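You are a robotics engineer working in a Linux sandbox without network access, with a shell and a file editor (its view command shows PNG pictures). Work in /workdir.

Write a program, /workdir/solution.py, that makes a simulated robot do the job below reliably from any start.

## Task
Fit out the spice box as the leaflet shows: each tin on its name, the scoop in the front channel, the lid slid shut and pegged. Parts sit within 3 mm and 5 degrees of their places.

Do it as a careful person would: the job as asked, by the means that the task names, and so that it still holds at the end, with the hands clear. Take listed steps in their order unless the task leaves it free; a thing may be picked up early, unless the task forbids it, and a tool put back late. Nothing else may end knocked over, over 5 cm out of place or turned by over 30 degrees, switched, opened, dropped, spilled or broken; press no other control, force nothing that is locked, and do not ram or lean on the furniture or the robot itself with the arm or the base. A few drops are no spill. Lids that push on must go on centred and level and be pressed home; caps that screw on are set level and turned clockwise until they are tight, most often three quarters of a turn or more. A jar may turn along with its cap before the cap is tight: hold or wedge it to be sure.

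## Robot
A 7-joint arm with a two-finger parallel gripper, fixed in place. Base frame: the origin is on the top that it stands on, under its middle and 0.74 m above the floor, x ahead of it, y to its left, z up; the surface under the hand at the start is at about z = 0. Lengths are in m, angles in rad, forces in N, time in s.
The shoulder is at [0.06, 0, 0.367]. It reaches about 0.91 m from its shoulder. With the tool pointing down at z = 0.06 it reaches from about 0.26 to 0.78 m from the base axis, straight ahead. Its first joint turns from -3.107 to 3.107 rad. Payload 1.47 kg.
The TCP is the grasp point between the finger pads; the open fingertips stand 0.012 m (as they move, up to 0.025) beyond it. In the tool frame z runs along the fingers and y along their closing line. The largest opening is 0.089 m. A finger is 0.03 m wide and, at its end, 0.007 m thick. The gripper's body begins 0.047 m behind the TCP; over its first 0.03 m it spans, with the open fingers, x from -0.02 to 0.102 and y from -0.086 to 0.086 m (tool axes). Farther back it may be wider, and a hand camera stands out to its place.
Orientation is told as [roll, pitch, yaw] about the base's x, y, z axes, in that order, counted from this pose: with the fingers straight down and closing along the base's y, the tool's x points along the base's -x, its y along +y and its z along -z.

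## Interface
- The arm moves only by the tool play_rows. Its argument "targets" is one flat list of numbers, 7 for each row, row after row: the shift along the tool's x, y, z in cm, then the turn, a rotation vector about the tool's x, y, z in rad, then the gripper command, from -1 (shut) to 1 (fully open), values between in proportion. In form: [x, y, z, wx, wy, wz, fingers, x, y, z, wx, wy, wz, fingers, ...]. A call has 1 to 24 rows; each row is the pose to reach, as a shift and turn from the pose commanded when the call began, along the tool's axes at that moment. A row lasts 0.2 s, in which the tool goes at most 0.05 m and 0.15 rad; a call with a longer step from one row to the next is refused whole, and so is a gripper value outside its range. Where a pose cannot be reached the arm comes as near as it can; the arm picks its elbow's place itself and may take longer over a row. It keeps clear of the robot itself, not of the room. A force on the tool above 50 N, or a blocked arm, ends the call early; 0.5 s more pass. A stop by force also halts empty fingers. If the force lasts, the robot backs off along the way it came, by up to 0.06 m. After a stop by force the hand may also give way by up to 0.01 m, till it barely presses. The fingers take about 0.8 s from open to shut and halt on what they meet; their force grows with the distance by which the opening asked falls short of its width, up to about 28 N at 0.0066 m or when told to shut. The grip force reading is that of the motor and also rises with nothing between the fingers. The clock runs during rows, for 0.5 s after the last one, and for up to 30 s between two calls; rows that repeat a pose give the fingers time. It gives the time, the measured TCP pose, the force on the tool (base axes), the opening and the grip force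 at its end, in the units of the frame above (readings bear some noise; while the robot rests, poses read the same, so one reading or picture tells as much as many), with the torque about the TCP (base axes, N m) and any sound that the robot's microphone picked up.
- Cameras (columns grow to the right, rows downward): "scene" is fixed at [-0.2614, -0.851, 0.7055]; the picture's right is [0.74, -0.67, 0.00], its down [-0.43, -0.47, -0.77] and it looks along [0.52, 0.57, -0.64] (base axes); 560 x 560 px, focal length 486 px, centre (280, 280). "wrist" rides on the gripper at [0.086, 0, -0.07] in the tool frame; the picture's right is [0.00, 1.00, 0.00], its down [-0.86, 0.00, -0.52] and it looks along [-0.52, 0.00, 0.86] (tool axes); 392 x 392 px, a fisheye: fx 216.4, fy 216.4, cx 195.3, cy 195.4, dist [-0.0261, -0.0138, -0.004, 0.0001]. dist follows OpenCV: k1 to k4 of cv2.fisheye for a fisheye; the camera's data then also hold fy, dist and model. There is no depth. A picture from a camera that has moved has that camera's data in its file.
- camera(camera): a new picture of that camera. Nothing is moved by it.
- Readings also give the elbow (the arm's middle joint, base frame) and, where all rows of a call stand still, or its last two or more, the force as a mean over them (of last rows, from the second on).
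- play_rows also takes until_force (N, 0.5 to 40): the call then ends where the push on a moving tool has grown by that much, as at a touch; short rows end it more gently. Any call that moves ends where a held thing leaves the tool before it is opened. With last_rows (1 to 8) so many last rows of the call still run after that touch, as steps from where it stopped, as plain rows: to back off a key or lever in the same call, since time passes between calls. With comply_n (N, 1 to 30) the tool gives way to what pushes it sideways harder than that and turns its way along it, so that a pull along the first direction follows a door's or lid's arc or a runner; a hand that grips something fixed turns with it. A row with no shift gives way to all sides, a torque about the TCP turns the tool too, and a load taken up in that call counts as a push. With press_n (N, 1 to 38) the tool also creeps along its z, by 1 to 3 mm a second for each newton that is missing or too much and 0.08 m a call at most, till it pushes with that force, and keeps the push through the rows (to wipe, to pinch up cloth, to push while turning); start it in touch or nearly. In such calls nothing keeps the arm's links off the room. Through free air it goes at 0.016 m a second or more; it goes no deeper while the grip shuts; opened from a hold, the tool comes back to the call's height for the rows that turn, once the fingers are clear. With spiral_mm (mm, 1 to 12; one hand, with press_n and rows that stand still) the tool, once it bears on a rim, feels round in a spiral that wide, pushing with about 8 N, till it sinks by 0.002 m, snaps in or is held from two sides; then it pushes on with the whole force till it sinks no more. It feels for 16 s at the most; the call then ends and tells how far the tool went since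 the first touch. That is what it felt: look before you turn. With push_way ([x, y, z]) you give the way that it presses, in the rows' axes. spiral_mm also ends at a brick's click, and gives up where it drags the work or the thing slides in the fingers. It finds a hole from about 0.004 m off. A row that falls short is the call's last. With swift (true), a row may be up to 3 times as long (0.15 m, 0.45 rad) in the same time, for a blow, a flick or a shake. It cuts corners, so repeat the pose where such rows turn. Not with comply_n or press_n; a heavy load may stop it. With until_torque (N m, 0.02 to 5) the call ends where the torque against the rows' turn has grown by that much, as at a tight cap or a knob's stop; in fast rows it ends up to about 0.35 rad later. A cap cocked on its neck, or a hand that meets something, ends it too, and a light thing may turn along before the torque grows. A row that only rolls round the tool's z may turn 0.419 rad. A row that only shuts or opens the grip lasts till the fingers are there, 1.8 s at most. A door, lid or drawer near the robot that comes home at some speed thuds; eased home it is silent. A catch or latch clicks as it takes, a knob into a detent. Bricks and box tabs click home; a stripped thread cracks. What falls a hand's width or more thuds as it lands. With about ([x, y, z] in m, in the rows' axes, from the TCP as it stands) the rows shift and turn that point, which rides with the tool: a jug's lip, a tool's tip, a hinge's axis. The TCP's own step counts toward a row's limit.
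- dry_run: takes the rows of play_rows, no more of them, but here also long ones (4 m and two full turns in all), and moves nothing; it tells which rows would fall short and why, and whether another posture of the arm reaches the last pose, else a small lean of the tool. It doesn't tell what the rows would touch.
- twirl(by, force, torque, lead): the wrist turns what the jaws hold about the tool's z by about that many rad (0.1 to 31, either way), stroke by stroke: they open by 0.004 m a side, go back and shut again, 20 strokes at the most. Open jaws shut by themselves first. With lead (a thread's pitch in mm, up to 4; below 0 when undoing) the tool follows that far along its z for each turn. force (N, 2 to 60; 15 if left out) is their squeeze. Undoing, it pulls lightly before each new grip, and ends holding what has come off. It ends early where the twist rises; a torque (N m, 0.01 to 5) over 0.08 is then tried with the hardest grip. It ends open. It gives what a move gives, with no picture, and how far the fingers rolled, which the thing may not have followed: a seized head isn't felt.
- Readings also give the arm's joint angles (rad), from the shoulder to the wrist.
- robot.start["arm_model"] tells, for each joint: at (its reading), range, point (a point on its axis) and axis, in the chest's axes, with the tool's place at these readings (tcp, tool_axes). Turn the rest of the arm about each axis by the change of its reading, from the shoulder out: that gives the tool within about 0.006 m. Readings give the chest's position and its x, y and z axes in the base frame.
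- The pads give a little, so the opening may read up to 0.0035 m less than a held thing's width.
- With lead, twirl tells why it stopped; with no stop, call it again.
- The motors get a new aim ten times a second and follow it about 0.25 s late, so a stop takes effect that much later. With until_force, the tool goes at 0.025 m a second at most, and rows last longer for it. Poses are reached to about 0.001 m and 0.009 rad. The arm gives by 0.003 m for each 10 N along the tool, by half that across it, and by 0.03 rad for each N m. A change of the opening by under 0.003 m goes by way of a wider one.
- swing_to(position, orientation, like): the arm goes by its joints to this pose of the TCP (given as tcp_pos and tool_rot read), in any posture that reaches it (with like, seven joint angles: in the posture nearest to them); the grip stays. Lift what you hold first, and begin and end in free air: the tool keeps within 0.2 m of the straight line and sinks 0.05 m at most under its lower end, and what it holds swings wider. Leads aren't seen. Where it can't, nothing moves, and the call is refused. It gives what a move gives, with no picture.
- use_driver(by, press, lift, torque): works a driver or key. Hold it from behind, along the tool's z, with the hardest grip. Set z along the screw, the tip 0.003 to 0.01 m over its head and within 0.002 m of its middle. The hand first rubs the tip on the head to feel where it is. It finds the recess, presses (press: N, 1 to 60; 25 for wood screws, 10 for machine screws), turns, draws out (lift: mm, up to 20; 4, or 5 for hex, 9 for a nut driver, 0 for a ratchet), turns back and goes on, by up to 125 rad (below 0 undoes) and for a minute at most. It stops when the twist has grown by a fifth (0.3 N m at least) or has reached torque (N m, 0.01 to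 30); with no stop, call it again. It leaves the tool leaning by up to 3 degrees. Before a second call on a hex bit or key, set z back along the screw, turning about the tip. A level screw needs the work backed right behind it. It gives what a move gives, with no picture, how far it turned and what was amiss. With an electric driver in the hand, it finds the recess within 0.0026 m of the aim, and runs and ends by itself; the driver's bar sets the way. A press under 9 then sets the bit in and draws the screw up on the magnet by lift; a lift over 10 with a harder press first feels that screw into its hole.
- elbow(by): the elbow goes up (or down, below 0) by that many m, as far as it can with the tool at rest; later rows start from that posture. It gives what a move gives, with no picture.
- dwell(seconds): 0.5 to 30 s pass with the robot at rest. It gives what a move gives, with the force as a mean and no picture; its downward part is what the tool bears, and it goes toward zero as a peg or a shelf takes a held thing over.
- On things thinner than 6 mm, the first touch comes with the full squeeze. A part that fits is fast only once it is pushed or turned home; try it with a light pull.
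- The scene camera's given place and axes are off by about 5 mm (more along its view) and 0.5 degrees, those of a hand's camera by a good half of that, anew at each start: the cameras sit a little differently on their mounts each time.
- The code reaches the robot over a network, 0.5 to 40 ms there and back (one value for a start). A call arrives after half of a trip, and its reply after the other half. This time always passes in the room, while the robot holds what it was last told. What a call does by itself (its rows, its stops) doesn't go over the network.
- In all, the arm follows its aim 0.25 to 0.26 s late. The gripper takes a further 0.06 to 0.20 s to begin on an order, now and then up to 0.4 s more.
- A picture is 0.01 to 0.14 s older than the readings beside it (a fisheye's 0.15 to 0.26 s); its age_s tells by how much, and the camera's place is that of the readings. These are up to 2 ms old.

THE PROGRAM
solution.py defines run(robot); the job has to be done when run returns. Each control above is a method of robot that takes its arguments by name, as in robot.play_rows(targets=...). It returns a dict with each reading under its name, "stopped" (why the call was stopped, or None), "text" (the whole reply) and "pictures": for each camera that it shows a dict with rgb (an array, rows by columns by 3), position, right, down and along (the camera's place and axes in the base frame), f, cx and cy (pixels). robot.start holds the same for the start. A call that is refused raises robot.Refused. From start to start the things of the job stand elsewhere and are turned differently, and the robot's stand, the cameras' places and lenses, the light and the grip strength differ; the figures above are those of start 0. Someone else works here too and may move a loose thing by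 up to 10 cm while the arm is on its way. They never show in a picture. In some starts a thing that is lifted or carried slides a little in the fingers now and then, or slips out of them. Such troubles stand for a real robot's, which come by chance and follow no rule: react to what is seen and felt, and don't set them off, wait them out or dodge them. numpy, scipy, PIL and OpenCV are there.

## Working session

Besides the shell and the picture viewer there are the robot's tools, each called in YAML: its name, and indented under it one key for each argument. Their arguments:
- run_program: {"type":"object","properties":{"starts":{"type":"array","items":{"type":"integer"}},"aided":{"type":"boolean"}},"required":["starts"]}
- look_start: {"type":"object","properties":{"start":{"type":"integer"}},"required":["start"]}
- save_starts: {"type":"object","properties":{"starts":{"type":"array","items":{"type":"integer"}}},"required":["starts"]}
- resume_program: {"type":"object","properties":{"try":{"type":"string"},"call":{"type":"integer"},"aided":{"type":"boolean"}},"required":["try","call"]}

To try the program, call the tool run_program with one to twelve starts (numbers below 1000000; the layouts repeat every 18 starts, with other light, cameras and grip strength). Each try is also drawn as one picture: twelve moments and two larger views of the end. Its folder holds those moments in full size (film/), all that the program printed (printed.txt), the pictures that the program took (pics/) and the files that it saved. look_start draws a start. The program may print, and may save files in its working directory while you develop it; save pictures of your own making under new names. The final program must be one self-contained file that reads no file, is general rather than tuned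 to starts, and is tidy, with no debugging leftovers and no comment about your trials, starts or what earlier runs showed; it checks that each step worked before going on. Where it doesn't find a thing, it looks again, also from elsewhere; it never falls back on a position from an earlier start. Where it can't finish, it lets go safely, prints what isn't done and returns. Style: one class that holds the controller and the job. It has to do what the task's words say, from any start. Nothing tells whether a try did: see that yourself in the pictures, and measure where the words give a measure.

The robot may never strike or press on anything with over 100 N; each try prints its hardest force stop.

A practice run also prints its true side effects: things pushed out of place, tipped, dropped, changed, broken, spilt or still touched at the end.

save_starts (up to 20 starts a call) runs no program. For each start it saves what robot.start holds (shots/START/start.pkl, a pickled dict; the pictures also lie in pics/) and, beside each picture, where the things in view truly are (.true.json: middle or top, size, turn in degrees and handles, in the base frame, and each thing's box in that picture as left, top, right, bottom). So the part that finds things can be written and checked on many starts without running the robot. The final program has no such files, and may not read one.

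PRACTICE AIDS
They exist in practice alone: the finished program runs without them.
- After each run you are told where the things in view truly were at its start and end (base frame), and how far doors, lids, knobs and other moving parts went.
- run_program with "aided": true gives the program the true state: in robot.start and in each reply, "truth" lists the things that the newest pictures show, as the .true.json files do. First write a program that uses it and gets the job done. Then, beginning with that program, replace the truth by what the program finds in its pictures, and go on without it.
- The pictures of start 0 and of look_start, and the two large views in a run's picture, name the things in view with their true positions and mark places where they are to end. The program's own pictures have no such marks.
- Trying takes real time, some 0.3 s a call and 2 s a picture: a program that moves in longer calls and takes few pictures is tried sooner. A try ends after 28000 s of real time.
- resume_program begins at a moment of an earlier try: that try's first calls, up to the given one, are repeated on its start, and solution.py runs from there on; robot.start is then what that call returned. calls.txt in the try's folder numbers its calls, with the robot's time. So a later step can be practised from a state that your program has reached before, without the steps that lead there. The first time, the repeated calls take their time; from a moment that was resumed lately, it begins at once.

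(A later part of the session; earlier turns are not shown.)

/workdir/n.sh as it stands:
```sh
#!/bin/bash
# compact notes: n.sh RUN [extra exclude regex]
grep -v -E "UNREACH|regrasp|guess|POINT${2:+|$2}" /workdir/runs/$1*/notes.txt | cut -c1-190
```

```bash
cd /workdir && ./n.sh 030 | head -70
```

```text
 620 c452 v0 spot scoop 0.78 <167.5 -22.0 16.0|-86.1 0.0 0.0>
 650 c467 v0 hook <157.1 -22.2 47.6|180.0 -42.0 0.0> <156.9 -23.4 47.7|179.9 -41.8 0.1>
 679 c483 v4 spot scoop 0.53 <213.6 -19.0 10.0|-81.7 0.0 0.0>
 704 c557 v4 hook <191.6 -19.3 41.0|180.0 -15.0 0.0> <191.1 -19.8 39.7|179.9 -14.9 0.0>
 734 c573 v8 spot scoop 0.51 <262.6 -18.0 10.0|-89.4 0.0 0.0>
 734 c574 v8 take scoop 0.1 <262.3 7.0 38.5|90.6 0.0 0.0>
 747 c578 v9 spot scoop 0.6 <262.8 -18.0 10.0|-89.6 0.0 0.0>
 763 c589 v9 grip scoop 0.012 <-0.1 0.4 0.2|0.0 0.1 -0.2> False
 772 c597 v10 truth [-0.7 -0.1 -0.3] tilt 14 exp 14 w 12.0
 779 c600 v10 down scoop <-0.0 -0.7 1.2|-0.0 -0.0 -0.1>
 790 c612 v11 seated scoop 0.68 0.67 <10.1 2.3 -0.0|-1.3 0.0 0.0>
 801 c619 v11 press -0.6 [-15.1  -3.4   0. ] [0.6, 0.1, 0.3]
 808 c624 v12 seated scoop 0.65 0.74 <-12.0 -0.1 0.1|-0.2 0.0 0.0>
 817 c630 v12 press -0.7 [18.   0.2 -0. ] [0.7, -0.9, 0.3]
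 827 c636 v13 seated scoop 0.72 0.74 <2.6 0.3 0.1|-0.7 0.0 0.0>
 838 c640 v14 spot lid 0.74 <163.4 -547.9 10.0|-90.3 0.0 0.0>
 838 c641 v14 take lid 2.6 <163.4 -547.9 46.0|-120.3 0.0 0.0>
 848 c646 v15 spot lid 0.65 <163.6 -546.9 10.0|-90.6 0.0 0.0>
 867 c659 v15 grip lid 0.0206 <-0.1 1.1 0.4|-0.3 0.2 0.2> False
 876 c667 v16 truth [-0.   0.1 -0.4] tilt 0 exp 0 w 20.6
 876 c667 v16 hold lid 0.72 <-0.2 -0.6 0.3|0.3 -0.5 -0.2> 0.73 <-0.3 -0.6 0.3|0.3 -0.5 -0.2>
 881 c670 v16 porch <172.9 0.6 9.9|-0.1 -3.0 -1.8> [-0.2, -0.2, -1.6]
 889 c675 v17 truth [ 0.2  1.2 -0.1] tilt 0 exp 0 w 20.6
 889 c675 v17 hold lid 0.75 <0.5 0.2 -0.5|-0.2 0.1 -0.4> 0.75 <0.5 0.2 -0.5|-0.2 0.1 -0.4>
 889 c675 v17 entered <135.8 -0.5 0.1|-0.6 0.0 -0.0> [-0.1, -0.8, -1.1]
 895 c679 v18 truth [1.  0.9 0.3] tilt 0 exp 0 w 20.6
 895 c679 v18 slide <72.8 -0.9 0.1|-0.3 -0.3 0.4> <280.4 -306.6 0.0|-89.8 0.0 0.0> [0.2, 0.2, -0.2]
 901 c683 v19 truth [ 0.5 -0.1 -0.3] tilt 0 exp 0 w 20.6
 901 c683 v19 slide <16.0 0.1 0.7|-0.2 -0.3 0.2> <280.3 -306.3 0.0|-89.9 0.0 0.0> [0.0, -0.1, -1.2]
 905 c687 v20 truth [ 1.   0.4 -0.1] tilt 0 exp 1 w 20.6
 905 c687 v20 slide <-0.2 -0.1 1.5|-0.2 -0.6 0.2> <280.3 -306.0 0.0|-89.9 0.0 0.0> [-0.2, -4.9, -3.0]
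 912 c695 v21 seated lid 0.89 1.03 <-1.2 0.6 -0.1|-0.5 0.0 0.0>
 929 c699 v22 spot peg 0.84 <155.2 -680.4 10.0|0.0 0.0 0.0>
 929 c700 v22 take peg 0.5 <155.2 -680.4 58.0|80.0 0.0 0.0>
 933 c704 v23 spot peg 0.71 <155.3 -679.7 10.0|0.0 0.0 0.0>
 947 c714 v23 grip peg 0.0137 <0.3 -0.2 -0.1|-0.0 0.0 0.0> False
 960 c722 v24 truth [-0.9  0.1  0.8] tilt 0 exp 0 w 13.7
 960 c722 v24 hold peg 0.58 <-0.0 -0.3 1.1|-0.0 0.5 -0.3> 0.58 <-0.0 -0.3 1.1|-0.0 0.5 -0.3>
 976 c734 v24 down peg <-0.3 0.4 15.0|-0.0 0.1 0.1>
 978 c736 v24 peg <0.1 0.1 10.3|-0.1 -0.1 0.1> [-0.5, -1.7, 0.6]
 981 c738 v24 peg <-0.1 0.4 -1.6|-0.1 -0.0 -0.1> [-1.9, -1.9, 0.4]
 996 c747 v24 press -2.7 [0. 0. 0.] [0.8, -0.7, 1.5]
```

```bash
cd /workdir; ls; ls runs | tail -20; wc -l src/*; cat build.sh; cat n.sh
```

```text
__pycache__
build.sh
dev
n.sh
pics
runs
shots
solution.py
src
src_v1
start0
v
016_start4
016_start8
017_start0
017_start1
018_start0
018_start1
018_start4
019_start0
019_start1
020_start0
021_start0
022_start0
023_start0
024_start0
025_start0
026_start0
027_start0
028_start0
029_start0
030_start0
  165 src/arm.py
  251 src/find.py
  324 src/geom.py
  634 src/job.py
   83 src/m0.py
  250 src/see.py
 1707 total
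#!/bin/bash
cd /workdir
{ cat src/geom.py; printf '\n\nclass Job:\n    """The robot'"'"'s controller and the job that it does."""\n\n'; cat src/arm.py; echo; cat src/see.py; echo; cat src/find.py; echo; cat src/job.py; } > dev/core.py
{ cat dev/core.py dev/devrun.py; echo "$1"; } > solution.py
python -m py_compile solution.py
#!/bin/bash
# compact notes: n.sh RUN [extra exclude regex]
grep -v -E "UNREACH|regrasp|guess|POINT${2:+|$2}" /workdir/runs/$1*/notes.txt | cut -c1-190
```

```bash
cd /workdir; cat src/geom.py src/arm.py
```

```text
"""Fit out the spice box: dividers, tins, scoop, sliding lid and peg."""
from contextlib import suppress
from functools import cache
from itertools import islice, product
from operator import itemgetter
from types import SimpleNamespace

import cv2
import numpy as np
from scipy.ndimage import gaussian_filter1d
from scipy.spatial.transform import Rotation

MM = 1e-3
DEG = np.pi / 180
first = itemgetter(0)

# The hand's frame is the tool's, turned so that it matches the base frame when
# the fingers point down: z runs up the fingers, y along their closing line, and
# the camera stands out along -x.
FLIP = np.array([-1.0, 1.0, -1.0])
AXIS = np.array([0.06, 0.0])
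OPEN = 0.0889
PLATE = (np.array([-0.14, -0.125, 0.07]), np.array([0.14, 0.225, 0.10]))

# Materials as log(R/G), log(G/B) and log brightness against the gripper's white body.
PAINTS = {
    'table': (-0.07, 0.035, -0.45), 'board': (0.19, 0.40, -0.1), 'wood': (0.36, 0.31, -0.5),
    'brass': (0.26, 0.82, -0.4), 'white': (0.02, 0.0, 0.2), 'black': (0.06, 0.0, -1.0),
    'red': (0.88, 0.10, -0.7), 'yellow': (0.24, 1.25, -0.3), 'purple': (0.40, -0.48, -0.6),
    'green': (-0.44, 0.48, -0.6)}
# Tins by cell, in the leaflet's order: the back row, then the front row.
TINS = {'turmeric': 'yellow', 'chilli': 'red', 'cumin': 'wood',
        'kokum': 'purple', 'salt': 'white', 'coriander': 'green'}
# Each divider's length, the places of its notches and the height of the edge that they open to, in mm.
DIVIDERS = {'long divider': (164.6, (-28.5, 28.5), 44), 'short divider': (108, (0,), 0)}
CELLS = [(-3.5 + 57 * i, 17.1 + 28.5 * j) for j in (1, -1) for i in (-1, 0, 1)]


def frame(p=(0, 0, 0), yaw=0.0, pitch=0.0, roll=0.0):
    T = np.eye(4)
    T[:3, :3] = Rotation.from_euler('xyz', [roll, pitch, yaw]).as_matrix()
    T[:3, 3] = p
    return T


def mm(x=0.0, y=0.0, z=0.0, yaw=0.0, pitch=0.0, roll=0.0):
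    """A frame given in millimetres and degrees."""
    return frame((x * MM, y * MM, z * MM), yaw * DEG, pitch * DEG, roll * DEG)


def twist(x):
    T = np.eye(4)
    T[:3, :3] = Rotation.from_rotvec(x[3:]).as_matrix()
    T[:3, 3] = x[:3]
    return T


def inv(T):
    return np.linalg.inv(T)


def apply(T, points):
    return points @ T[:3, :3].T + T[:3, 3]


def angles(T):
    """Yaw, pitch and roll."""
    return Rotation.from_matrix(T[:3, :3]).as_euler('xyz')[::-1]


def turn_of(T):
    return np.arccos(np.clip((np.trace(T[:3, :3]) - 1) / 2, -1, 1))


def tilt_of(T):
    return np.arccos(np.clip(T[2, 2], -1, 1))


def wrap(angle):
    return (angle + np.pi) % (2 * np.pi) - np.pi


def bearing(p):
    return np.arctan2(p[..., 1] - AXIS[1], p[..., 0] - AXIS[0])


def radius(p):
    return np.hypot(p[..., 0] - AXIS[0], p[..., 1] - AXIS[1])


def lattice(xs, ys, zs):
    return np.array([(x, y, z) for x in xs for y in ys for z in zs], float)


def ring(r, z, n, x=0.0, y=0.0):
    a = np.arange(n) * 2 * np.pi / n
    return np.stack([x + r * np.cos(a), y + r * np.sin(a), np.full(n, z, float)], 1)


def outline(x0, x1, y0, y1, z):
    """The four sides of a level rectangle, without its corners."""
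    return ([((x0 + 2, y, z), (x1 - 2, y, z)) for y in (y0, y1)]
            + [((x, y0 + 2, z), (x, y1 - 2, z)) for x in (x0, x1)])


def shape(lines=(), circles=(), blocks=(), drums=(), inside=(), outside=(), faces=(), step=10.0, period=360):
    """A thing's model from measures in mm, about the middle of its underside.

    Lines and circles (r, z, x) are its edges; those of faces (normal, lines) show only from
    in front. Blocks (low, high) and upright drums (r, z0, z1) are its body. Inside and outside
    list (points, paints) that should and should not be seen there. It looks the same after a
    turn by period degrees.
    """
    mid, half, normals = [], [], []
    for normal, group in [((0, 0, 0), lines), *faces]:
        for a, b in np.array(group, float):
            n = max(1, round(np.linalg.norm(b - a) / step))
            mid += [a + (b - a) * (k + 0.5) / n for k in range(n)]
            half += [(b - a) / (2 * n)] * n
            normals += [normal] * n
    for r, z, x in circles:
        rim = ring(r, 0, int(np.clip(r * 1.6, 8, 32)))
        mid += list(rim + (x, 0, z))
        half += list(np.cross((0, 0, 1), rim) * 2.5 / len(rim))
        normals += [(0, 0, 0)] * len(rim)
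    spots = [(np.array(points, float) * MM, paints.split(), sign)
             for sign, group in ((1, inside), (-1, outside)) for points, paints in group]
    hull = MM * np.vstack([[(0, 0, 0)], mid, *(lattice(*zip(low, high)) for low, high in blocks),
                           *(ring(r, z, 16) for r, *ends in drums for z in ends)])
    return SimpleNamespace(mid=np.array(mid) * MM, half=np.array(half) * MM, normals=np.array(normals), spots=spots,
                           blocks=np.array(blocks, float) * MM, drums=np.array(drums, float) * MM,
                           period=period * DEG, hull=hull, middle=(hull.min(0) + hull.max(0)) / 2)


def slab(x, y, top):
    """A plain obstacle, by its half sides and the height of its top."""
    return shape([((0, 0, 0), (1, 0, 0))], blocks=[((-x, -y, -300), (x, y, top))])


def box_shape(empty):
    lines = outline(-95.5, 95.5, -80.5, 80.5, 69)[:3] + outline(-86.6, 77, -71.6, 71.6, 69)[:3]
    lines += [((x, -68, 58.1), (x, 68, 58.1)) for x in (79.5, 95.5)]
    lines += [((-80, y, 54.2), (75, y, 54.2)) for y in (-37.5, -43.4)]
    inside = [(lattice((-70, -25, 25, 70), (-76, 76), (69,)), 'wood'),
              (lattice((-91, 88), (-55, -20, 20, 55), (58,)), 'wood')]
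    if empty:
        for (x, y), paint in zip(CELLS, TINS.values()):
            if paint != 'wood':
                lines += outline(x - 21, x + 21, y - 8, y + 8, 10.7)
                inside.append((lattice((x - 15, x, x + 15), (y - 4, y + 4), (11,)), paint + ' brass' * (paint == 'yellow')))
    walls = [((-95, 72, 0), (95, 80, 68.5)), ((-95, -80, 0), (95, -72, 68.5)), ((-95, -80, 0), (-87, 80, 68.5)),
             ((80, -80, 0), (95, 80, 57.5)), ((-87, -43, 0), (80, -38, 53.5)), ((-87, -72, 0), (80, -43, 37.5)),
             ((-95, -80, 0), (95, 80, 9.5))]
    return shape(lines, [(3.5, 58.1, 87.5)], walls, inside=inside, step=12)


def divider_shape(length, notches, mouth):
    end, back = length / 2, 44 - mouth
    cuts = np.r_[-end, [n + d for n in notches for d in (-3, 3)], end].reshape(-1, 2)
    lines = [((x, y - 0.6, 44), (x, y + 0.6, 44)) for x in (-end, end) for y in (-0.9, 0, 0.9)]
    for y in (-2.4, 2.4):
        lines += [((a + 3, y, mouth), (b - 3, y, mouth)) for a, b in cuts] + [((3 - end, y, back), (end - 3, y, back))]
        lines += [((x, y, 8), (x, y, 42)) for x in (-end, end)]
        lines += [((x, y, 22 + (mouth - 22) * 0.1), (x, y, 22 + (mouth - 22) * 0.8)) for x in cuts.ravel()[1:-1]]
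    halves = [sorted((22, z + 0.3 - z / 73)) for z in (mouth, back)]
    blocks = [((a + 0.3, -2.1, z0), (b - 0.3, 2.1, z1)) for (z0, z1), spans in zip(halves, (cuts, [(-end, end)])) for a, b in spans]
    along = np.linspace(-end + 6, end - 6, 6)
    return shape(lines, blocks=blocks, period=180, inside=[(lattice(along, (0,), (6, 22, 40)), 'wood')],
                 outside=[(lattice((-end - 9, end + 9), (0,), (10, 25, 40)), 'wood'),
                          (np.r_[lattice(along[1:-1], (-22, 22), (30,)), lattice(along[1:-1], (0,), (-9, 53))], 'wood')])


def tin_shape(paint):
    paints = paint + ' brass' * (paint == 'yellow')
    return shape(circles=[(23.3, 29.6, 0), (23.3, 0.4, 0), (6.6, 45.7, 0)], drums=[(23.4, 0.6, 29.5), (6.9, 34, 45.6)], period=0,
                 inside=[(np.r_[ring(17, 24, 10), ring(17, 7, 5)], paints), (ring(3, 43, 4), 'brass yellow')],
                 outside=[(np.r_[ring(33, 20, 12), ring(18, -9, 6), ring(18, 39, 6)], paints)])


def scoop_shape():
    """The scoop is shiny: a face that is seen aslant mirrors what the scoop lies on."""
    faces = [((0, 0, up), outline(-54.5, 19, -5.4, 5.4, 6 + 5.5 * up)[:3] + outline(20, 54.5, -10.3, 10.3, 6 + 6 * up)[:2]
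              + [((20, 6.5 * side, 6 + 6 * up), (20, 10 * side, 6 + 6 * up)) for side in (-1, 1)]
              + [((55, -7, 0.8), (55, 7, 0.8))]) for up in (-1, 1)]
    faces += [((0, 0, 1), outline(23.4, 48, -7.9, 7.9, 12)[:3])]
    faces += [((0, side, 0), [((x0, y * side, z), (x1, y * side, z)) for x0, x1, y in ((-52, 17, 5.5), (22, 53, 10.4)) for z in (0.4, 11.6)]
               + [((x, y * side, 2), (x, y * side, 10)) for x, y in ((-54.5, 5.5), (54.5, 10.4))]) for side in (-1, 1)]
    return shape(faces=faces, step=6,
                 blocks=[((-54, -5.1, 1), (20, 5.1, 11)), ((20.5, -10, 0.4), (54.5, 10, 1.4)),
                         ((20.5, -10, 0.4), (54.2, -9, 11.6)), ((20.5, 9, 0.4), (54.2, 10, 11.6))],
                 inside=[(lattice(range(-48, 20, 12), (0,), (7,)), 'black table white'),
                         (np.r_[lattice((26, 37, 49), (-6, 0, 6), (7,)), lattice(range(-48, 20, 12), (0,), (7,))], 'black')],
                 outside=[(np.r_[lattice(range(-48, 10, 14), (-14, 14), (7,)), lattice((28, 46), (-20, 20), (7,))], 'black'),
                          (lattice((-64, 64), (0,), (7,)), 'black')])


SHAPES = {
    'empty box': box_shape(True),
    'box': box_shape(False),
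    **{name: divider_shape(*measures) for name, measures in DIVIDERS.items()},
    'scoop': scoop_shape(),
    'lid': shape(outline(-90, 93.7, -75, 75, 5)[:2] + [((93.7, -72, 5), (93.7, 72, 5)), ((-93.7, -68, 3), (-93.7, 68, 3))],
                 [(10.1, 26.7, 0), (3.5, 5, 85.2)], [((-90, -74.5, 0), (93.3, 74.5, 4.6))], [(10.4, 14, 26.6)], step=12, period=180,
                 inside=[(lattice((-82, -40, 40, 76), (-64, -30, 30, 64), (5,)), 'wood'), (ring(5, 26, 5), 'brass yellow')],
                 outside=[(np.r_[lattice((-60, 0, 60), (-83, 83), (5,)), lattice((-102, 102), (-50, 0, 50), (5,))], 'wood')]),
    'peg': shape(circles=[(6.45, 35.6, 0), (6.5, 18.3, 0), (2.2, 0.6, 0)], drums=[(7, 19, 35), (3, 2, 18)], period=0,
                 inside=[(np.r_[ring(3, 33, 4), ring(3, 24, 4)], 'brass yellow')], outside=[(ring(17, 30, 8), 'brass yellow')]),
    'block': shape(outline(-15, 15, -15, 15, 19), [(3.5, 19, 0)], [((-15, -15, 0), (15, 15, 18.6))], step=6, period=90,
                   inside=[(ring(10, 19, 8), 'board')], outside=[(ring(1, 19, 3), 'board table')]),
    'leaflet': shape([((-200, -96, 1), (200, -96, 1))], step=25,
                     blocks=[((-214, -96 + 0.725 * z, z), (214, 100, z + 27)) for z in range(0, 265, 27)],
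                     inside=[([(x, -96 + 0.725 * z, z) for x in (-200, 200) for z in (10, 60, 110, 160)], 'white'),
                             (lattice(range(-180, 181, 40), (-89,), (10,)), 'white'),
                             (lattice(range(-180, 181, 40), (-110,), (1,)), 'table board')],
                     outside=[([(x, -96 + 0.725 * z, z) for x in (-222, 222) for z in (10, 60)], 'white')]),
    **{name: tin_shape(paint) for name, paint in TINS.items()}}

SOLID_BOX = slab(95.5, 80.5, 69)
TABLE = (slab(1000, 1000, -1), np.eye(4))
ROBOT = (shape([((0, 0, 0), (1, 0, 0))], blocks=[np.array(PLATE) / MM]), np.eye(4))

# Per kind of part: the opening to come down with, the width held and the opening that lets go.
JAWS = {'long divider': (0.022, 0.0048, 0.012), 'short divider': (0.022, 0.0048, 0.012),
        'scoop': (0.026, 0.012, 0.0152), 'lid': (0.040, 0.021, 0.036), 'peg': (0.026, 0.014, 0.024),
        **dict.fromkeys(TINS, (0.030, 0.014, 0.019))}
# The job's steps: each part and its place in the box's frame.
STEPS = [('long divider', mm(-3.5, 17.1, 10)), ('short divider', mm(-32, 17.1, 10, 90)), ('short divider', mm(25, 17.1, 10, 90)),
         *[(name, mm(x, y, 10)) for name, (x, y) in zip(TINS, CELLS)],
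         ('scoop', mm(-3.5, -57.5, 38)), ('lid', mm(2.3, 0, 58.1)), ('peg', mm(87.5, 0, 45.1))]
RUN_UP = 0.19

KINDS = {'long divider': 'divider', 'short divider': 'divider', 'scoop': 'scoop', 'lid': 'lid', 'peg': 'peg', **dict.fromkeys(TINS, 'tin')}
# (pitch, roll) in degrees: the ways that each kind rests on a flat top, and others in which it may lean on something.
RESTS = {'divider': [(0, 0), (0, 90)], 'tin': [(0, 0), (90, 0), (136, 0), (180, 0)], 'lid': [(0, 0)],
         'scoop': [(0, 0), (0, 90), (0, -90), (0, 180)], 'peg': [(0, 0), (90, 0), (180, 0)]}
LEANS = {'divider': [(p, r) for p in (0, -16, 16, -35, 35) for r in (0, 30, 60, 90) if p or r % 90] + [(-90, 0), (90, 0)],
         'tin': [(25, 0), (55, 0)], 'lid': [(12, 0), (28, 0), (0, 12), (0, 28)],
         'scoop': [(p, r) for p in (-22, 22) for r in (0, -90, 90, 180)], 'peg': [(30, 0), (60, 0)]}


def laid(name, pitch, roll, z=0.0):
    """A part's pose at some angles in degrees, with its middle over the origin and its lowest point at z mm."""
    T = mm(pitch=pitch, roll=roll)
    T[:3, 3] = (*-apply(T, SHAPES[name].middle)[:2], z * MM - apply(T, SHAPES[name].hull)[:, 2].min())
    return T


def pinches(name):
    """(cost, frame, width, twists) for each place where a part can be held.

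    The frame lies midway between the pads, its y along their closing line. By the twists
    (degrees) that line may be off about x, for the pads to square the part as they shut.
    """
    kind = KINDS[name]
    if kind == 'divider':
        end = SHAPES[name].hull[:, 0].max() / MM
        xs = (0, 14, -14, end - 26, 26 - end, end - 12, 12 - end) if end > 60 else (16, -16, 30, -30, end - 12, 12 - end)
        return ([(abs(x) / 100, mm(x, 0, z), 0.0048, (0,)) for x in xs for z in (10, 22, 34)]
                + [(0.5 + abs(x) / 100, mm(x, y, 22, roll=90), 0.044, (0,)) for x in xs for y in (-2.4, 2.4)])
    if kind == 'scoop':
        return [(abs(x + 11) / 20, mm(x, 0, 6, roll=roll), 0.012, (0, -14, 14, -24, 24))
                for x in (-40, -25, -11, 2) for roll in (0, 90)]
    rounds = {'tin': [(0, 19, 0.047), (0, 12, 0.047), (0.6, 41, 0.014)], 'lid': [(0, 21, 0.021)], 'peg': [(0, 24, 0.014), (0, 30, 0.014)]}
    return [(cost, mm(z=z, yaw=yaw), width, (0,)) for cost, z, width in rounds[kind] for yaw in range(0, 180, 15)]


@cache
def landings(name):
    """The costs and the poses of the ways to let a part go on the table; a cost tells the work that is left after it."""
    kind = KINDS[name]
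    if kind == 'divider':
        ways = [(0, laid(name, 0, 0))] + [(10, laid(name, 0, roll)) for roll in (-90, 90, 180)]
        ways += [(4, mm(z=0.3, roll=lean) @ laid(name, pitch, 0)) for pitch in (-90, 90) for lean in (-7, 7)]
    elif kind == 'scoop':
        rolls = {0: 0, 20: 0.4, 40: 1, 90: 6, 105: 6.5, 115: 7, 180: 13}
        ways = [(cost + pitch / 25, laid(name, pitch, sign * roll)) for roll, cost in rolls.items() for sign in (-1, 1) for pitch in (0, 10, 20)]
    else:
        tilts = {'tin': {0: 0, 12: 0.3, 24: 0.6, 36: 1.2, 75: 6.5, 90: 6, 105: 6.5, 136: 12}, 'lid': {0: 0},
                 'peg': {60: 1, 75: 0.4, 90: 0, 105: 0.4, 120: 1}}[kind]
        ways = [(cost, laid(name, tilt, 0) @ mm(yaw=yaw)) for tilt, cost in tilts.items() for yaw in range(0, 360 if tilt else 1, 15)]
    return tuple(map(np.array, zip(*ways)))


def grip(T, width, wide, held=None):
    """A way to take a part: the hand's pose in its frame before and after the fingers shut, and their openings."""
    return SimpleNamespace(T=T, held=T if held is None else held, width=width, wide=wide)


def within(points, things, margin):
    """Which points lie inside the things, these being grown by a margin."""
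    out = np.zeros(len(points), bool)
    for model, pose in things:
        local = apply(inv(pose), points)
        for low, high in model.blocks:
            out |= ((local > low - margin) & (local < high + margin)).all(1)
        for r, z0, z1 in model.drums:
            out |= (np.hypot(*local[:, :2].T) < r + margin) & (local[:, 2] > z0 - margin) & (local[:, 2] < z1 + margin)
    return out


def plate_gap(points):
    """How far the nearest of these points is from the robot's plate, seen from above."""
    over = np.maximum(PLATE[0][:2] - points[..., :2], points[..., :2] - PLATE[1][:2])
    return (np.linalg.norm(np.maximum(over, 0), axis=-1) + np.minimum(over.max(-1), 0)).min(-1)


def finger_reach(opening):
    """How far the fingertips stand beyond the TCP, in mm; they move on an arc."""
    return np.sqrt(55 ** 2 - max(opening / 2 / MM - 9, 0) ** 2) - 30


@cache
def hand_points(opening):
    """Points all over the fingers, the gripper's body and the camera, in the hand's frame."""
    w, tip, across = opening / 2 / MM, -finger_reach(opening), np.linspace(-15, 15, 7)
    return MM * np.vstack([
        lattice(across, (-w - 7, -w, w, w + 7), (tip, tip + 5)),
        lattice(across, (-w - 14.5, -w - 7, -w, w, w + 7, w + 14.5), tip + np.arange(9, 42, 8)),
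        lattice((-15, 15), (-w - 38, -w - 20, w + 20, w + 38), (33, 47)),
        lattice((-30, 0, 30), (-55, 0, 55), (50, 80, 120, 160, 220, 270)), lattice((-102, -70, -45), (-22, 0, 22), (50, 70, 90))])


class Trouble(Exception):
    """A step did not go as planned."""
    def __init__(self, robot):
        self.robot = robot
        self.state = robot.start
        self.opening = OPEN
        self.mount = np.eye(4)      # correction of the wrist camera's given frame
        self.box = None
        self.leaflet = []           # (model, pose), once seen
        self.fitted = []            # (model, pose in the box's frame)
        self.boards = []            # (model, pose)
        self.overview = []
        self.emptied = []           # spots that were cleared after the overview was taken
        self.parked = []            # spots where a part was laid down or lost since
        self.blocked = []           # poses of the hand at which taking a part has failed
        self.held = None            # name of the part in the fingers
        self.grasp = None           # how it was taken
        self.gripped = None         # its pose in the hand's frame, as taken
        self.carried = None         # the same as last measured
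        self.ceiling = 0.0          # height to keep above while a part stands on end
        self.last_seen = None       # where the part of this step left the fingers

    # --------------------------------------------------------------------- arm

    @property
    def hand(self):
        return frame(self.state['tcp_pos'], *self.state['tool_rot'][::-1])

    def rows(self, poses):
        back, out, turn = inv(self.hand), [], np.zeros(3)
        for T in poses:
            step = back @ T
            short = Rotation.from_matrix(step[:3, :3]).as_rotvec()
            long = short * (1 - 2 * np.pi / max(np.linalg.norm(short), 1e-6))
            turn = min(short, long, key=lambda w: np.linalg.norm(w - turn)) if short.any() else short
            out += [*(100 * FLIP * step[:3, 3]), *(FLIP * turn), 2 * self.opening / OPEN - 1]
        return [float(v) for v in out]

    def play(self, poses, **options):
        """Run the poses as rows; False if the call was stopped."""
        self.state = self.robot.play_rows(targets=self.rows(poses), **options)
        if self.held and (self.state['width'] < 0.5 * self.grasp.width or 'left the tool' in (self.state['stopped'] or '')):
            raise Trouble(f'the {self.part_with()} slipped out of the fingers')
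        return not self.state['stopped']

    def part_with(self):
        """Note that the held part is no longer in the fingers, and where that happened; returns its name."""
        name, self.held = self.held, None
        self.last_seen = apply(self.hand @ self.carried, SHAPES[name].middle) * (1, 1, 0)
        self.parked.append(self.last_seen)
        return name

    def route(self, goals, height=None, step=0.04, turn=0.12):
        """Poses along the way to each goal: round the robot's column, with the wrist turning the way it is free to.

        With a height, the hand rises to it before it goes across.
        """
        def numbers(T, near):
            yaw, pitch, roll = angles(T)
            return np.r_[T[:3, 3], near + wrap(yaw - bearing(T[:3, 3]) - near), pitch, roll]

        here, poses = numbers(self.hand, np.pi - self.state['joint angles'][6]), []
        for T in goals:
            goal = numbers(T, np.pi)
            if abs(wrap(goal[3] - here[3])) < 0.1:
                goal = numbers(T, here[3])
            stops = [goal]
            if height and (np.hypot(*(goal - here)[:2]) > 0.02 or np.abs(goal - here)[3:].max() > 0.2):
                stops = [np.r_[q[:2], max(q[2], height), q[3:]] for q in (here, goal)] + stops
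            for stop in stops:
                leg = np.linspace(here, stop, 61)
                if np.hypot(*(stop - here)[:2]) > 0.1:
                    least = np.minimum(np.linspace(radius(here), radius(stop), 61) + 0.1 * np.sin(np.linspace(0, np.pi, 61)), 0.25)
                    leg[:, :2] = AXIS + (leg[:, :2] - AXIS) * np.maximum(1, least / radius(leg))[:, None]
                leg[:, 3] += bearing(leg)
                gaps = np.diff(leg, axis=0)
                cost = np.r_[0, np.cumsum(np.maximum(np.linalg.norm(gaps[:, :3], axis=1) / step, np.abs(gaps[:, 3:]).sum(1) / turn))]
                for at in np.linspace(0, cost[-1], int(np.ceil(cost[-1] - 1e-6)) + 1)[1:]:
                    q = [np.interp(at, cost, column) for column in leg.T]
                    poses.append(frame(q[:3], *q[3:]))
                here = stop
        return poses or [goals[-1]]

    def go(self, goal, height=None, step=0.04, rest=0, **options):
        """Move to a pose; False if something stopped the hand on the way."""
        poses = self.route([goal], height, min(step, 0.028) if self.held else step, 0.09 if self.held else 0.12)
        poses += poses[-1:] * rest
        while poses:
            n = len(poses) if len(poses) <= 24 else 20
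            if not self.play(poses[:n], **options) or np.linalg.norm((self.hand - poses[n - 1])[:3, 3]) > 0.015:
                return False
            poses = poses[n:]
        return True

    def move(self, goal, height=None, **options):
        if not self.go(goal, height, **options):
            raise Trouble(f"the arm did not get to {np.round(goal[:3, 3], 3)}: {self.state['stopped'] or 'it fell short'}")

    def clear_height(self, goal):
        """The height at which the hand and its load pass over everything on the way to a goal, the leaflet too."""
        floor = max(self.ceiling, 0.115 if self.held == 'lid' else 0.085 if self.held else 0.1)
        points = np.vstack([hand_points(self.opening), self.load()])
        height = max(floor - (points @ T[2, :3]).min() for T in [self.hand] + self.route([goal]))
        while height < 0.33 and any(self.collides(T, self.opening, self.leaflet, 0.02, self.load())
                                    for T in self.route([goal], height, 0.02) if T[2, 3] > height - 0.001):
            height += 0.025
        return height

    def travel(self, goal):
        """A longer move above everything, which ends with the elbow up and comes down by feel."""
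        height = self.clear_height(goal)
        above = frame((0, 0, max(0, height - goal[2, 3]))) @ goal
        if np.hypot(*(goal - self.hand)[:2, 3]) > 0.02 or turn_of(inv(goal) @ self.hand) > 0.2 or self.hand[2, 3] > above[2, 3]:
            self.move(above, height)
            side = np.cross([*(goal[:2, 3] - AXIS) / radius(goal[:3, 3]), 0], self.state['elbow'] - np.r_[AXIS, 0])[2]
            if abs(side) > 0.09 and radius((goal @ mm(z=250))[:3, 3]) > 0.23 and tilt_of(goal) < 0.5:
                self.state = self.robot.elbow(by=0.3)
        if np.linalg.norm((self.hand - goal)[:3, 3]) > 0.002:
            self.move(goal, step=0.015, until_force=4)

    def load(self):
        """Points of the held part in the hand's frame."""
        return apply(self.carried, SHAPES[self.held].hull) if self.held else np.zeros((0, 3))

    def settle(self, goal, within=0.4 * MM):
        """Creep up on a pose until the readings agree with it."""
        for _ in range(7):
            free = self.go(goal, step=0.015, rest=2, until_force=4)
            miss = (self.hand - goal)[:3, 3]
            if np.linalg.norm(miss) > (0.01 if free else 0.004):
                raise Trouble(f"the hand did not get to {np.round(goal[:3, 3], 3)}: {self.state['stopped']}")
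            if not free or np.abs(miss[:2]).max() < within and abs(miss[2]) < 2 * within and turn_of(inv(goal) @ self.hand) < 0.009:
                break

    def touch(self, goal, force, step=0.003):
        """Go slowly toward a pose; True if the hand met something."""
        met = not self.go(goal, step=step, until_force=force)
        self.play([self.hand] * 2)
        return met

    def fingers(self, opening):
        self.opening = opening
        self.play([self.hand])
        self.play([self.hand] * 2)

    def reachable(self, goals, opening):
        """Whether the arm can travel to the first of some poses and go on through the others."""
        before, self.opening = self.opening, opening
        rows = self.rows(self.route(goals[:1], self.clear_height(goals[0]), 0.15, 0.7) + goals[1:])
        self.opening = before
        return len(rows) <= 24 * 7 and 'every row is in reach' in self.robot.dry_run(targets=rows)['text']

    @staticmethod
    def strain(T):
        """How awkward a pose is for the arm: 0 is easy, and from 10 on it is not worth asking for."""
        p, up = T[:3, 3], T[:3, 2]
        out = np.r_[(p[:2] - AXIS) / radius(p), 0]
        out -= up * (out @ up)
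        span = np.linalg.norm(p + 0.247 * up - 0.076 * out / np.linalg.norm(out) - (*AXIS, 0.367))
        wrist = abs(wrap(angles(T)[0] - bearing(p) - np.pi)) / DEG
        return (np.interp(wrist, (90, 130, 152, 160), (0, 0.3, 2, 10))
                + np.interp(span, (0.06, 0.09, 0.15, 0.61, 0.645, 0.655), (10, 1.5, 0, 0, 1, 10))
                + 40 * max(0, radius(p + 0.25 * up) - max(0.6, radius(p) + 0.05)))

    @staticmethod
    def collides(T, opening, things, margin, load=np.zeros((0, 3))):
        return within(apply(T, np.vstack([hand_points(opening), load])), things, margin).any()
```

```bash
cd /workdir; cat src/see.py
```

```text
    # ---------------------------------------------------------------- pictures

    def develop(self, picture, hand, width):
        """A picture with its camera's frame and a map for each paint."""
        rgb = picture['rgb'].astype(np.float32)
        log = np.log(cv2.GaussianBlur(rgb, (0, 0), 0.6) + 6)
        hue = np.stack([log[..., 0] - log[..., 1], log[..., 1] - log[..., 2], log.mean(2)], 2)
        hue -= np.median(hue[350:385, 120:270], axis=(0, 1))
        apart = (hue[:, :, None] - np.array(list(PAINTS.values()), np.float32)) / (0.06, 0.12, 0.45)
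        label = (apart ** 2).sum(3).argmin(2)
        camera = np.eye(4)
        u, _, v = np.linalg.svd(np.array([picture['right'], picture['down'], picture['along']]).T)
        camera[:3, :3], camera[:3, 3] = u @ v, picture['position']
        return SimpleNamespace(
            rgb=rgb, hue=hue, camera=camera, hand=hand, width=width, dist=picture['dist'],
            focal=np.array([picture['f'], picture.get('fy', picture['f'])]), centre=np.array([picture['cx'], picture['cy']]),
            paint={name: cv2.GaussianBlur((label == k).astype(np.float32), (0, 0), 0.6) for k, name in enumerate(PAINTS)})

    def eye(self, view):
        return (view.camera @ self.mount)[:3, 3]

    def project(self, view, points, mount=None):
        c = apply(inv(view.camera @ (self.mount if mount is None else mount)), points)
        r = np.hypot(c[..., 0], c[..., 1]) + 1e-9
        a = np.arctan2(r, c[..., 2])
        bent = a * np.polyval([*view.dist[::-1], 1], np.minimum(a, 1.3) ** 2)
        return view.centre + view.focal * c[..., :2] * (bent / r)[..., None]

    @staticmethod
    def sample(image, pixels, how=cv2.INTER_LINEAR):
        flat = pixels.reshape(len(pixels), -1, 2).astype(np.float32)
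        values = cv2.remap(image, flat[..., 0], flat[..., 1], how)
        return values.reshape(pixels.shape[:-1] + image.shape[2:])

    @staticmethod
    def hidden(eye, points, blocks, drums=()):
        """Which points lie behind the blocks or drums, as seen from the eye."""
        ray = points - eye
        ray[np.abs(ray) < 1e-9] = 1e-9
        out = np.zeros(points.shape[:-1], bool)
        for low, high in blocks:
            a, b = (low - eye) / ray, (high - eye) / ray
            enter, leave = np.minimum(a, b).max(-1), np.maximum(a, b).min(-1)
            out |= (enter < leave) & (leave > 0) & (enter < 0.996)
        for r, z0, z1 in drums:
            a, b = (z0 - eye[2]) / ray[..., 2], (z1 - eye[2]) / ray[..., 2]
            level = (ray[..., :2] ** 2).sum(-1)
            nearest = -(ray[..., :2] @ eye[:2]) / level
            chord = np.sqrt(np.maximum(nearest ** 2 - (eye[:2] @ eye[:2] - (0.96 * r) ** 2) / level, 0))
            enter, leave = np.maximum(np.minimum(a, b), nearest - chord), np.minimum(np.maximum(a, b), nearest + chord)
            out |= (enter < leave) & (leave > 0) & (enter < 0.996)
        return out

    def in_sight(self, view, points, others=()):
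        """Which points are in the picture and not behind the hand, the robot's plate or the other things."""
        eye, pixels = self.eye(view), self.project(view, points)
        seen = (np.abs(pixels - 195.5).max(-1) < 190) & (np.linalg.norm(pixels - 195.5, axis=-1) < 208)
        w = view.width / 2
        hand = [((-0.017, w + 0.0003, -0.03), (0.017, w + 0.012, 0.06)), ((-0.017, -w - 0.012, -0.03), (0.017, -w - 0.0003, 0.06)),
                ((-0.018, w + 0.003, -0.002), (0.018, w + 0.025, 0.06)), ((-0.018, -w - 0.025, -0.002), (0.018, -w - 0.003, 0.06)),
                ((-0.03, -0.09, 0.04), (0.03, 0.09, 0.2))]
        for T, blocks, drums in [(view.hand, np.array(hand), ()), (np.eye(4), [PLATE], ())] + [(T, s.blocks, s.drums) for s, T in others]:
            seen &= ~self.hidden(apply(inv(T), eye), apply(inv(T), points), blocks, drums)
        return seen

    def backed(self, view, points, others):
        """Which points are seen against one of the other things, so that their paint tells nothing."""
        eye, out = self.eye(view), np.zeros(points.shape[:-1], bool)
        for model, T in others:
            out |= self.hidden(apply(inv(T), eye), apply(inv(T), eye + 2 * (points - eye)), model.blocks, model.drums)
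        return out

    def edges(self, model, eye):
        """Middles and half spans of the edge pieces that the thing turns to an eye, in its own frame."""
        sight = (eye - model.middle) / np.linalg.norm(eye - model.middle)
        shown = model.normals @ sight >= 0.62 * np.abs(model.normals).sum(1)
        mid, half = [model.mid[shown]], [model.half[shown]]
        for r, z0, z1 in model.drums:
            if np.hypot(*eye[:2]) > 1.2 * r + 0.3 * abs(eye[2] - z1):
                for side in (-1, 1):
                    a = np.arctan2(eye[1], eye[0]) + side * np.arccos(r / np.hypot(*eye[:2]))
                    mid.append(lattice([r * np.cos(a)], [r * np.sin(a)], np.linspace(z0, z1, 7)[1::2]))
                    half.append(np.tile((0, 0, (z1 - z0) / 7), (3, 1)))
        mid, half = np.vstack(mid), np.vstack(half)
        free = ~self.hidden(eye, mid, model.blocks, model.drums)
        return mid[free], half[free]

    def beside(self, model, points, eye):
        """Those of the points that an eye sees clear of the thing's outline."""
        far = eye + 2 * (points - eye)
        return points[~self.hidden(eye, far, [(low - 0.002, high + 0.002) for low, high in model.blocks],
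                                   [drum + (0.003, -0.002, 0.002) for drum in model.drums])]

    def trace(self, view, model, T, reach, others):
        """Look for the model's edges within reach pixels: points, pixels found, normals and weights."""
        mid, half = self.edges(model, apply(inv(T), self.eye(view)))
        span = apply(T, mid[:, None] + half[:, None] * np.linspace(-1, 1, 7)[:, None])
        line = self.project(view, span)
        along = line[:, -1] - line[:, 0]
        keep = self.in_sight(view, span[:, ::3], others).all(1) & (np.linalg.norm(along, axis=1) > 0.3)
        mid, line, along = mid[keep], line[keep], along[keep]
        if not len(mid):
            return mid, np.zeros((0, 2)), np.zeros((0, 2)), np.zeros(0)
        normal = along[:, ::-1] * (-1, 1) / np.linalg.norm(along, axis=1)[:, None]
        s = np.arange(-reach - 1.75, reach + 1.76, 0.25)
        profile = self.sample(view.rgb, line[:, :, None] + normal[:, None, None] * s[:, None], cv2.INTER_CUBIC).mean(1)
        slope = 4 * np.linalg.norm(gaussian_filter1d(profile, 2.4, axis=1, order=1), axis=2)[:, 6:-6]
        before, at, after, s = slope[:, :-2], slope[:, 1:-1], slope[:, 2:], s[7:-7]
        merit = np.where((at >= before) & (at > after), np.sqrt(at) * np.exp(-0.5 * (s / reach) ** 2), 0)
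        i, k = np.arange(len(mid)), merit.argmax(1)
        before, at, after = before[i, k], at[i, k], after[i, k]
        offset = s[k] + np.clip(0.125 * (before - after) / (before - 2 * at + after - 1e-9), -0.25, 0.25)
        weight = np.where(merit[i, k] > 0, np.clip((at - 1.5) / 6, 0, 1), 0)
        return mid, line[:, 3] + normal * offset[:, None], normal, weight

    def fit(self, model, T, views, play, others=(), pivot=None, reaches=(3, 2, 1.5), calibrate=False):
        """Move the model onto its edges; play gives the likely error in mm and degrees along the pivot's axes."""
        pivot = T if pivot is None else pivot
        scale = np.r_[np.array(play) * np.repeat([MM, DEG], 3), np.repeat([3 * MM, 0.3 * DEG], 3) * calibrate]
        free = np.flatnonzero(scale)
        mount, x = self.mount, np.zeros(12)

        def placed(x):
            return pivot @ twist((x * scale)[:6]) @ inv(pivot) @ T, mount @ twist((x * scale)[6:])

        def misses(x):
            pose, camera = placed(x)
            return np.concatenate([((self.project(v, apply(pose, mid), camera) - found) * normal).sum(1)
                                   for v, (mid, found, normal, _) in zip(views, traces)])

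        for reach in reaches:
            traces = [self.trace(v, model, placed(x)[0], reach, others) for v in views]
            weight = np.concatenate([t[3] for t in traces])
            slopes = np.stack([misses(x + 0.01 * np.eye(12)[k]) - misses(x) for k in free], 1) / 0.01
            for _ in range(6):
                miss = misses(x)
                w = weight / (1 + (miss / (0.25 * reach)) ** 2) / 0.6 ** 2
                x[free] -= np.linalg.solve(slopes.T @ (slopes * w[:, None]) + np.eye(len(free)), slopes.T @ (w * miss) + x[free])
            self.mount = placed(x)[1]
        return placed(x)[0]

    def support(self, model, T, views, others=()):
        """How well the pictures bear a pose out, by edges and by paints, each from 0 to 1."""
        hits = []
        for view in views:
            mid, found, _, weight = self.trace(view, model, T, 1.5, others)
            hits += list(np.minimum(1, 2 * weight) * (np.linalg.norm(found - self.project(view, apply(T, mid)), axis=1) < 0.8))
        shares = []
        for points, paints, sign in model.spots:
            values = []
            for view in views:
                world = apply(T, points if sign > 0 else self.beside(model, points, apply(inv(T), self.eye(view))))
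                if not len(world):
                    continue
                shown = sum(self.sample(view.paint[p], self.project(view, world)) for p in paints)
                shown[self.backed(view, world, others if sign < 0 else ())] = 0.2
                values += list(shown[self.in_sight(view, world, others)])
            shares.append(np.mean(values) if values else 0.5)
        return (np.mean(hits), self.blend(model, shares)) if len(hits) >= 6 else (0.0, 0.0)

    @staticmethod
    def blend(model, shares):
        """One mark for the shares of each group of spots that show their paint."""
        inside = [0.05 + share for share, (_, _, sign) in zip(shares, model.spots) if sign > 0]
        outside = [1 - 0.8 * share for share, (_, _, sign) in zip(shares, model.spots) if sign < 0]
        return np.prod(inside, axis=0) ** (1 / len(inside)) * np.prod(outside, axis=0)

    def scan(self, model, rest, views, centre, reach, cell, others=(), most=3):
        """The likeliest poses within reach of a centre, for a thing that rests as given but for its yaw."""
        zenith = apply(inv(rest), rest[:3, 3] + (1e-4, 0, 5.0))
        mid, half = self.edges(model, zenith)
        mid, half = apply(rest, mid), half @ rest[:3, :3].T
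        level = np.abs(half[:, 2]) < 0.85 * np.linalg.norm(half, axis=1)
        mid, half = mid[level], half[level]
        probes = [(p, 'edge', 0, np.exp(-2j * (np.arctan2(h[1], h[0]) + np.pi / 2)) / len(mid)) for p, h in zip(mid, half)]
        for group, (points, paints, sign) in enumerate(model.spots, 1):
            points = points if sign > 0 else self.beside(model, points, zenith)
            probes += [(p, (sign, *paints), group, 1 / len(points)) for p in apply(rest, points)]
        places = np.array([probe[0] for probe in probes])
        layers = np.round(places[:, 2] / cell).astype(int)
        size = np.hypot(*places[:, :2].T).max()
        n, pad = int(reach / cell), int(size / cell) + 2
        ticks = np.arange(-n - pad, n + pad + 1) * cell
        ground = np.stack(np.meshgrid(centre[0] + ticks, centre[1] + ticks, [0.0]), -1)[:, :, 0]
        fields = {}
        for z in set(layers):
            plane = ground + (0, 0, z * cell)
            kinds = {probe[1] for probe, layer in zip(probes, layers) if layer == z}
            total, count = dict.fromkeys(kinds, 0), 0.25
            for view in views:
                pixels = self.project(view, plane)
                seen = self.in_sight(view, plane[::3, ::3], others).astype(np.float32)
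                seen = cv2.erode(cv2.resize(seen, plane.shape[:2]), np.ones((2, 2)))
                seen *= ((self.eye(view)[2] - z * cell) / np.linalg.norm(plane - self.eye(view), axis=2)).astype(np.float32) ** 2
                count = count + seen
                for kind in kinds:
                    if kind == 'edge':
                        flat = cv2.GaussianBlur(self.sample(view.rgb, pixels), (0, 0), 0.7)
                        gx, gy = cv2.Sobel(flat, -1, 1, 0) / 8, cv2.Sobel(flat, -1, 0, 1) / 8
                        value = ((gx + 1j * gy) ** 2).sum(2) / ((gx ** 2 + gy ** 2).sum(2) + 8.0 ** 2)
                    else:
                        value = self.sample(sum(view.paint[p] for p in kind[1:]), pixels)
                        if kind[0] < 0:
                            value[cv2.resize(self.backed(view, plane[::3, ::3], others).astype(np.uint8), plane.shape[:2]) > 0] = 0.2
                    total[kind] = total[kind] + seen * value
            fields.update({(z, kind): total[kind] / count for kind in kinds})
        period = model.period if tilt_of(rest) < 0.1 else 2 * np.pi
        best, best_yaw = np.full((2 * n + 1,) * 2, -1, np.float32), np.zeros((2 * n + 1,) * 2, np.float32)
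        for yaw in np.linspace(0, period, max(1, round(period * size / cell / 1.5)), endpoint=False):
            sums = np.zeros((len(model.spots) + 1, *best.shape), np.float32)
            corners = pad + np.round(apply(frame(yaw=yaw), places)[:, :2] / cell).astype(int)
            for (col, row), z, (_, kind, group, share) in zip(corners, layers, probes):
                patch = fields[z, kind][row:row + len(best), col:col + len(best)]
                sums[group] += patch * np.float32(share) if group else (patch * np.complex64(share * np.exp(-2j * yaw))).real
            score = (0.25 + sums[0]) * self.blend(model, sums[1:])
            best_yaw[score > best] = yaw
            best = np.maximum(best, score)
        found = []
        for _ in range(most):
            row, col = np.unravel_index(best.argmax(), best.shape)
            found.append((float(best[row, col]), frame(ground[pad + row, pad + col], best_yaw[row, col]) @ rest))
            cv2.circle(best, (int(col), int(row)), int(np.clip(0.5 * size, 0.01, 0.03) / cell), -1, -1)
        return found

    def shade(self, views, points):
        """The mean log brightness at some points."""
        values = [self.sample(v.hue, self.project(v, points))[self.in_sight(v, points), 2] for v in views]
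        return np.mean(np.concatenate(values)) if sum(map(len, values)) else np.nan

    def notches_right(self, name, T, views):
        """A divider's pose, turned over if its notches show on the other edge."""
        _, notches, mouth = DIVIDERS[name]
        spots = np.r_[lattice(notches, (-2.4, 2.4), 22 + (mouth - 22) * np.array([0.4, 0.6, 0.8])), lattice(notches, (0,), (mouth,))]
        trios = MM * (spots[:, None] + lattice((-7, 0, 7), (0,), (0,)))

        def contrast(pose):
            gaps = [0]
            for view in views:
                clear = ~self.hidden(apply(inv(pose), self.eye(view)), trios, SHAPES[name].blocks) & self.in_sight(view, apply(pose, trios), self.known())
                hue = self.sample(view.hue, self.project(view, apply(pose, trios)))[clear.all(1)]
                gaps += list(np.linalg.norm(hue[:, ::2] - hue[:, 1:2], axis=2).min(1))
            return np.mean(gaps) * (1.3 if tilt_of(pose) < 0.5 else 1)
        self.note('notches', round(contrast(T), 3), round(contrast(T @ mm(z=44, roll=180)), 3))
        return max(T, T @ mm(z=44, roll=180), key=contrast)

    def hole_last(self, T, views):
        """A lid's pose turned so that its x runs toward the end with the peg hole."""
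        def dip(pose):
            return self.shade(views, apply(pose, MM * ring(1, 4, 4, 85))) - self.shade(views, apply(pose, MM * lattice([85], (-8, 8), [5])))
        return min(T, T @ mm(yaw=180), key=lambda pose: np.nan_to_num(dip(pose), nan=-0.25))
```

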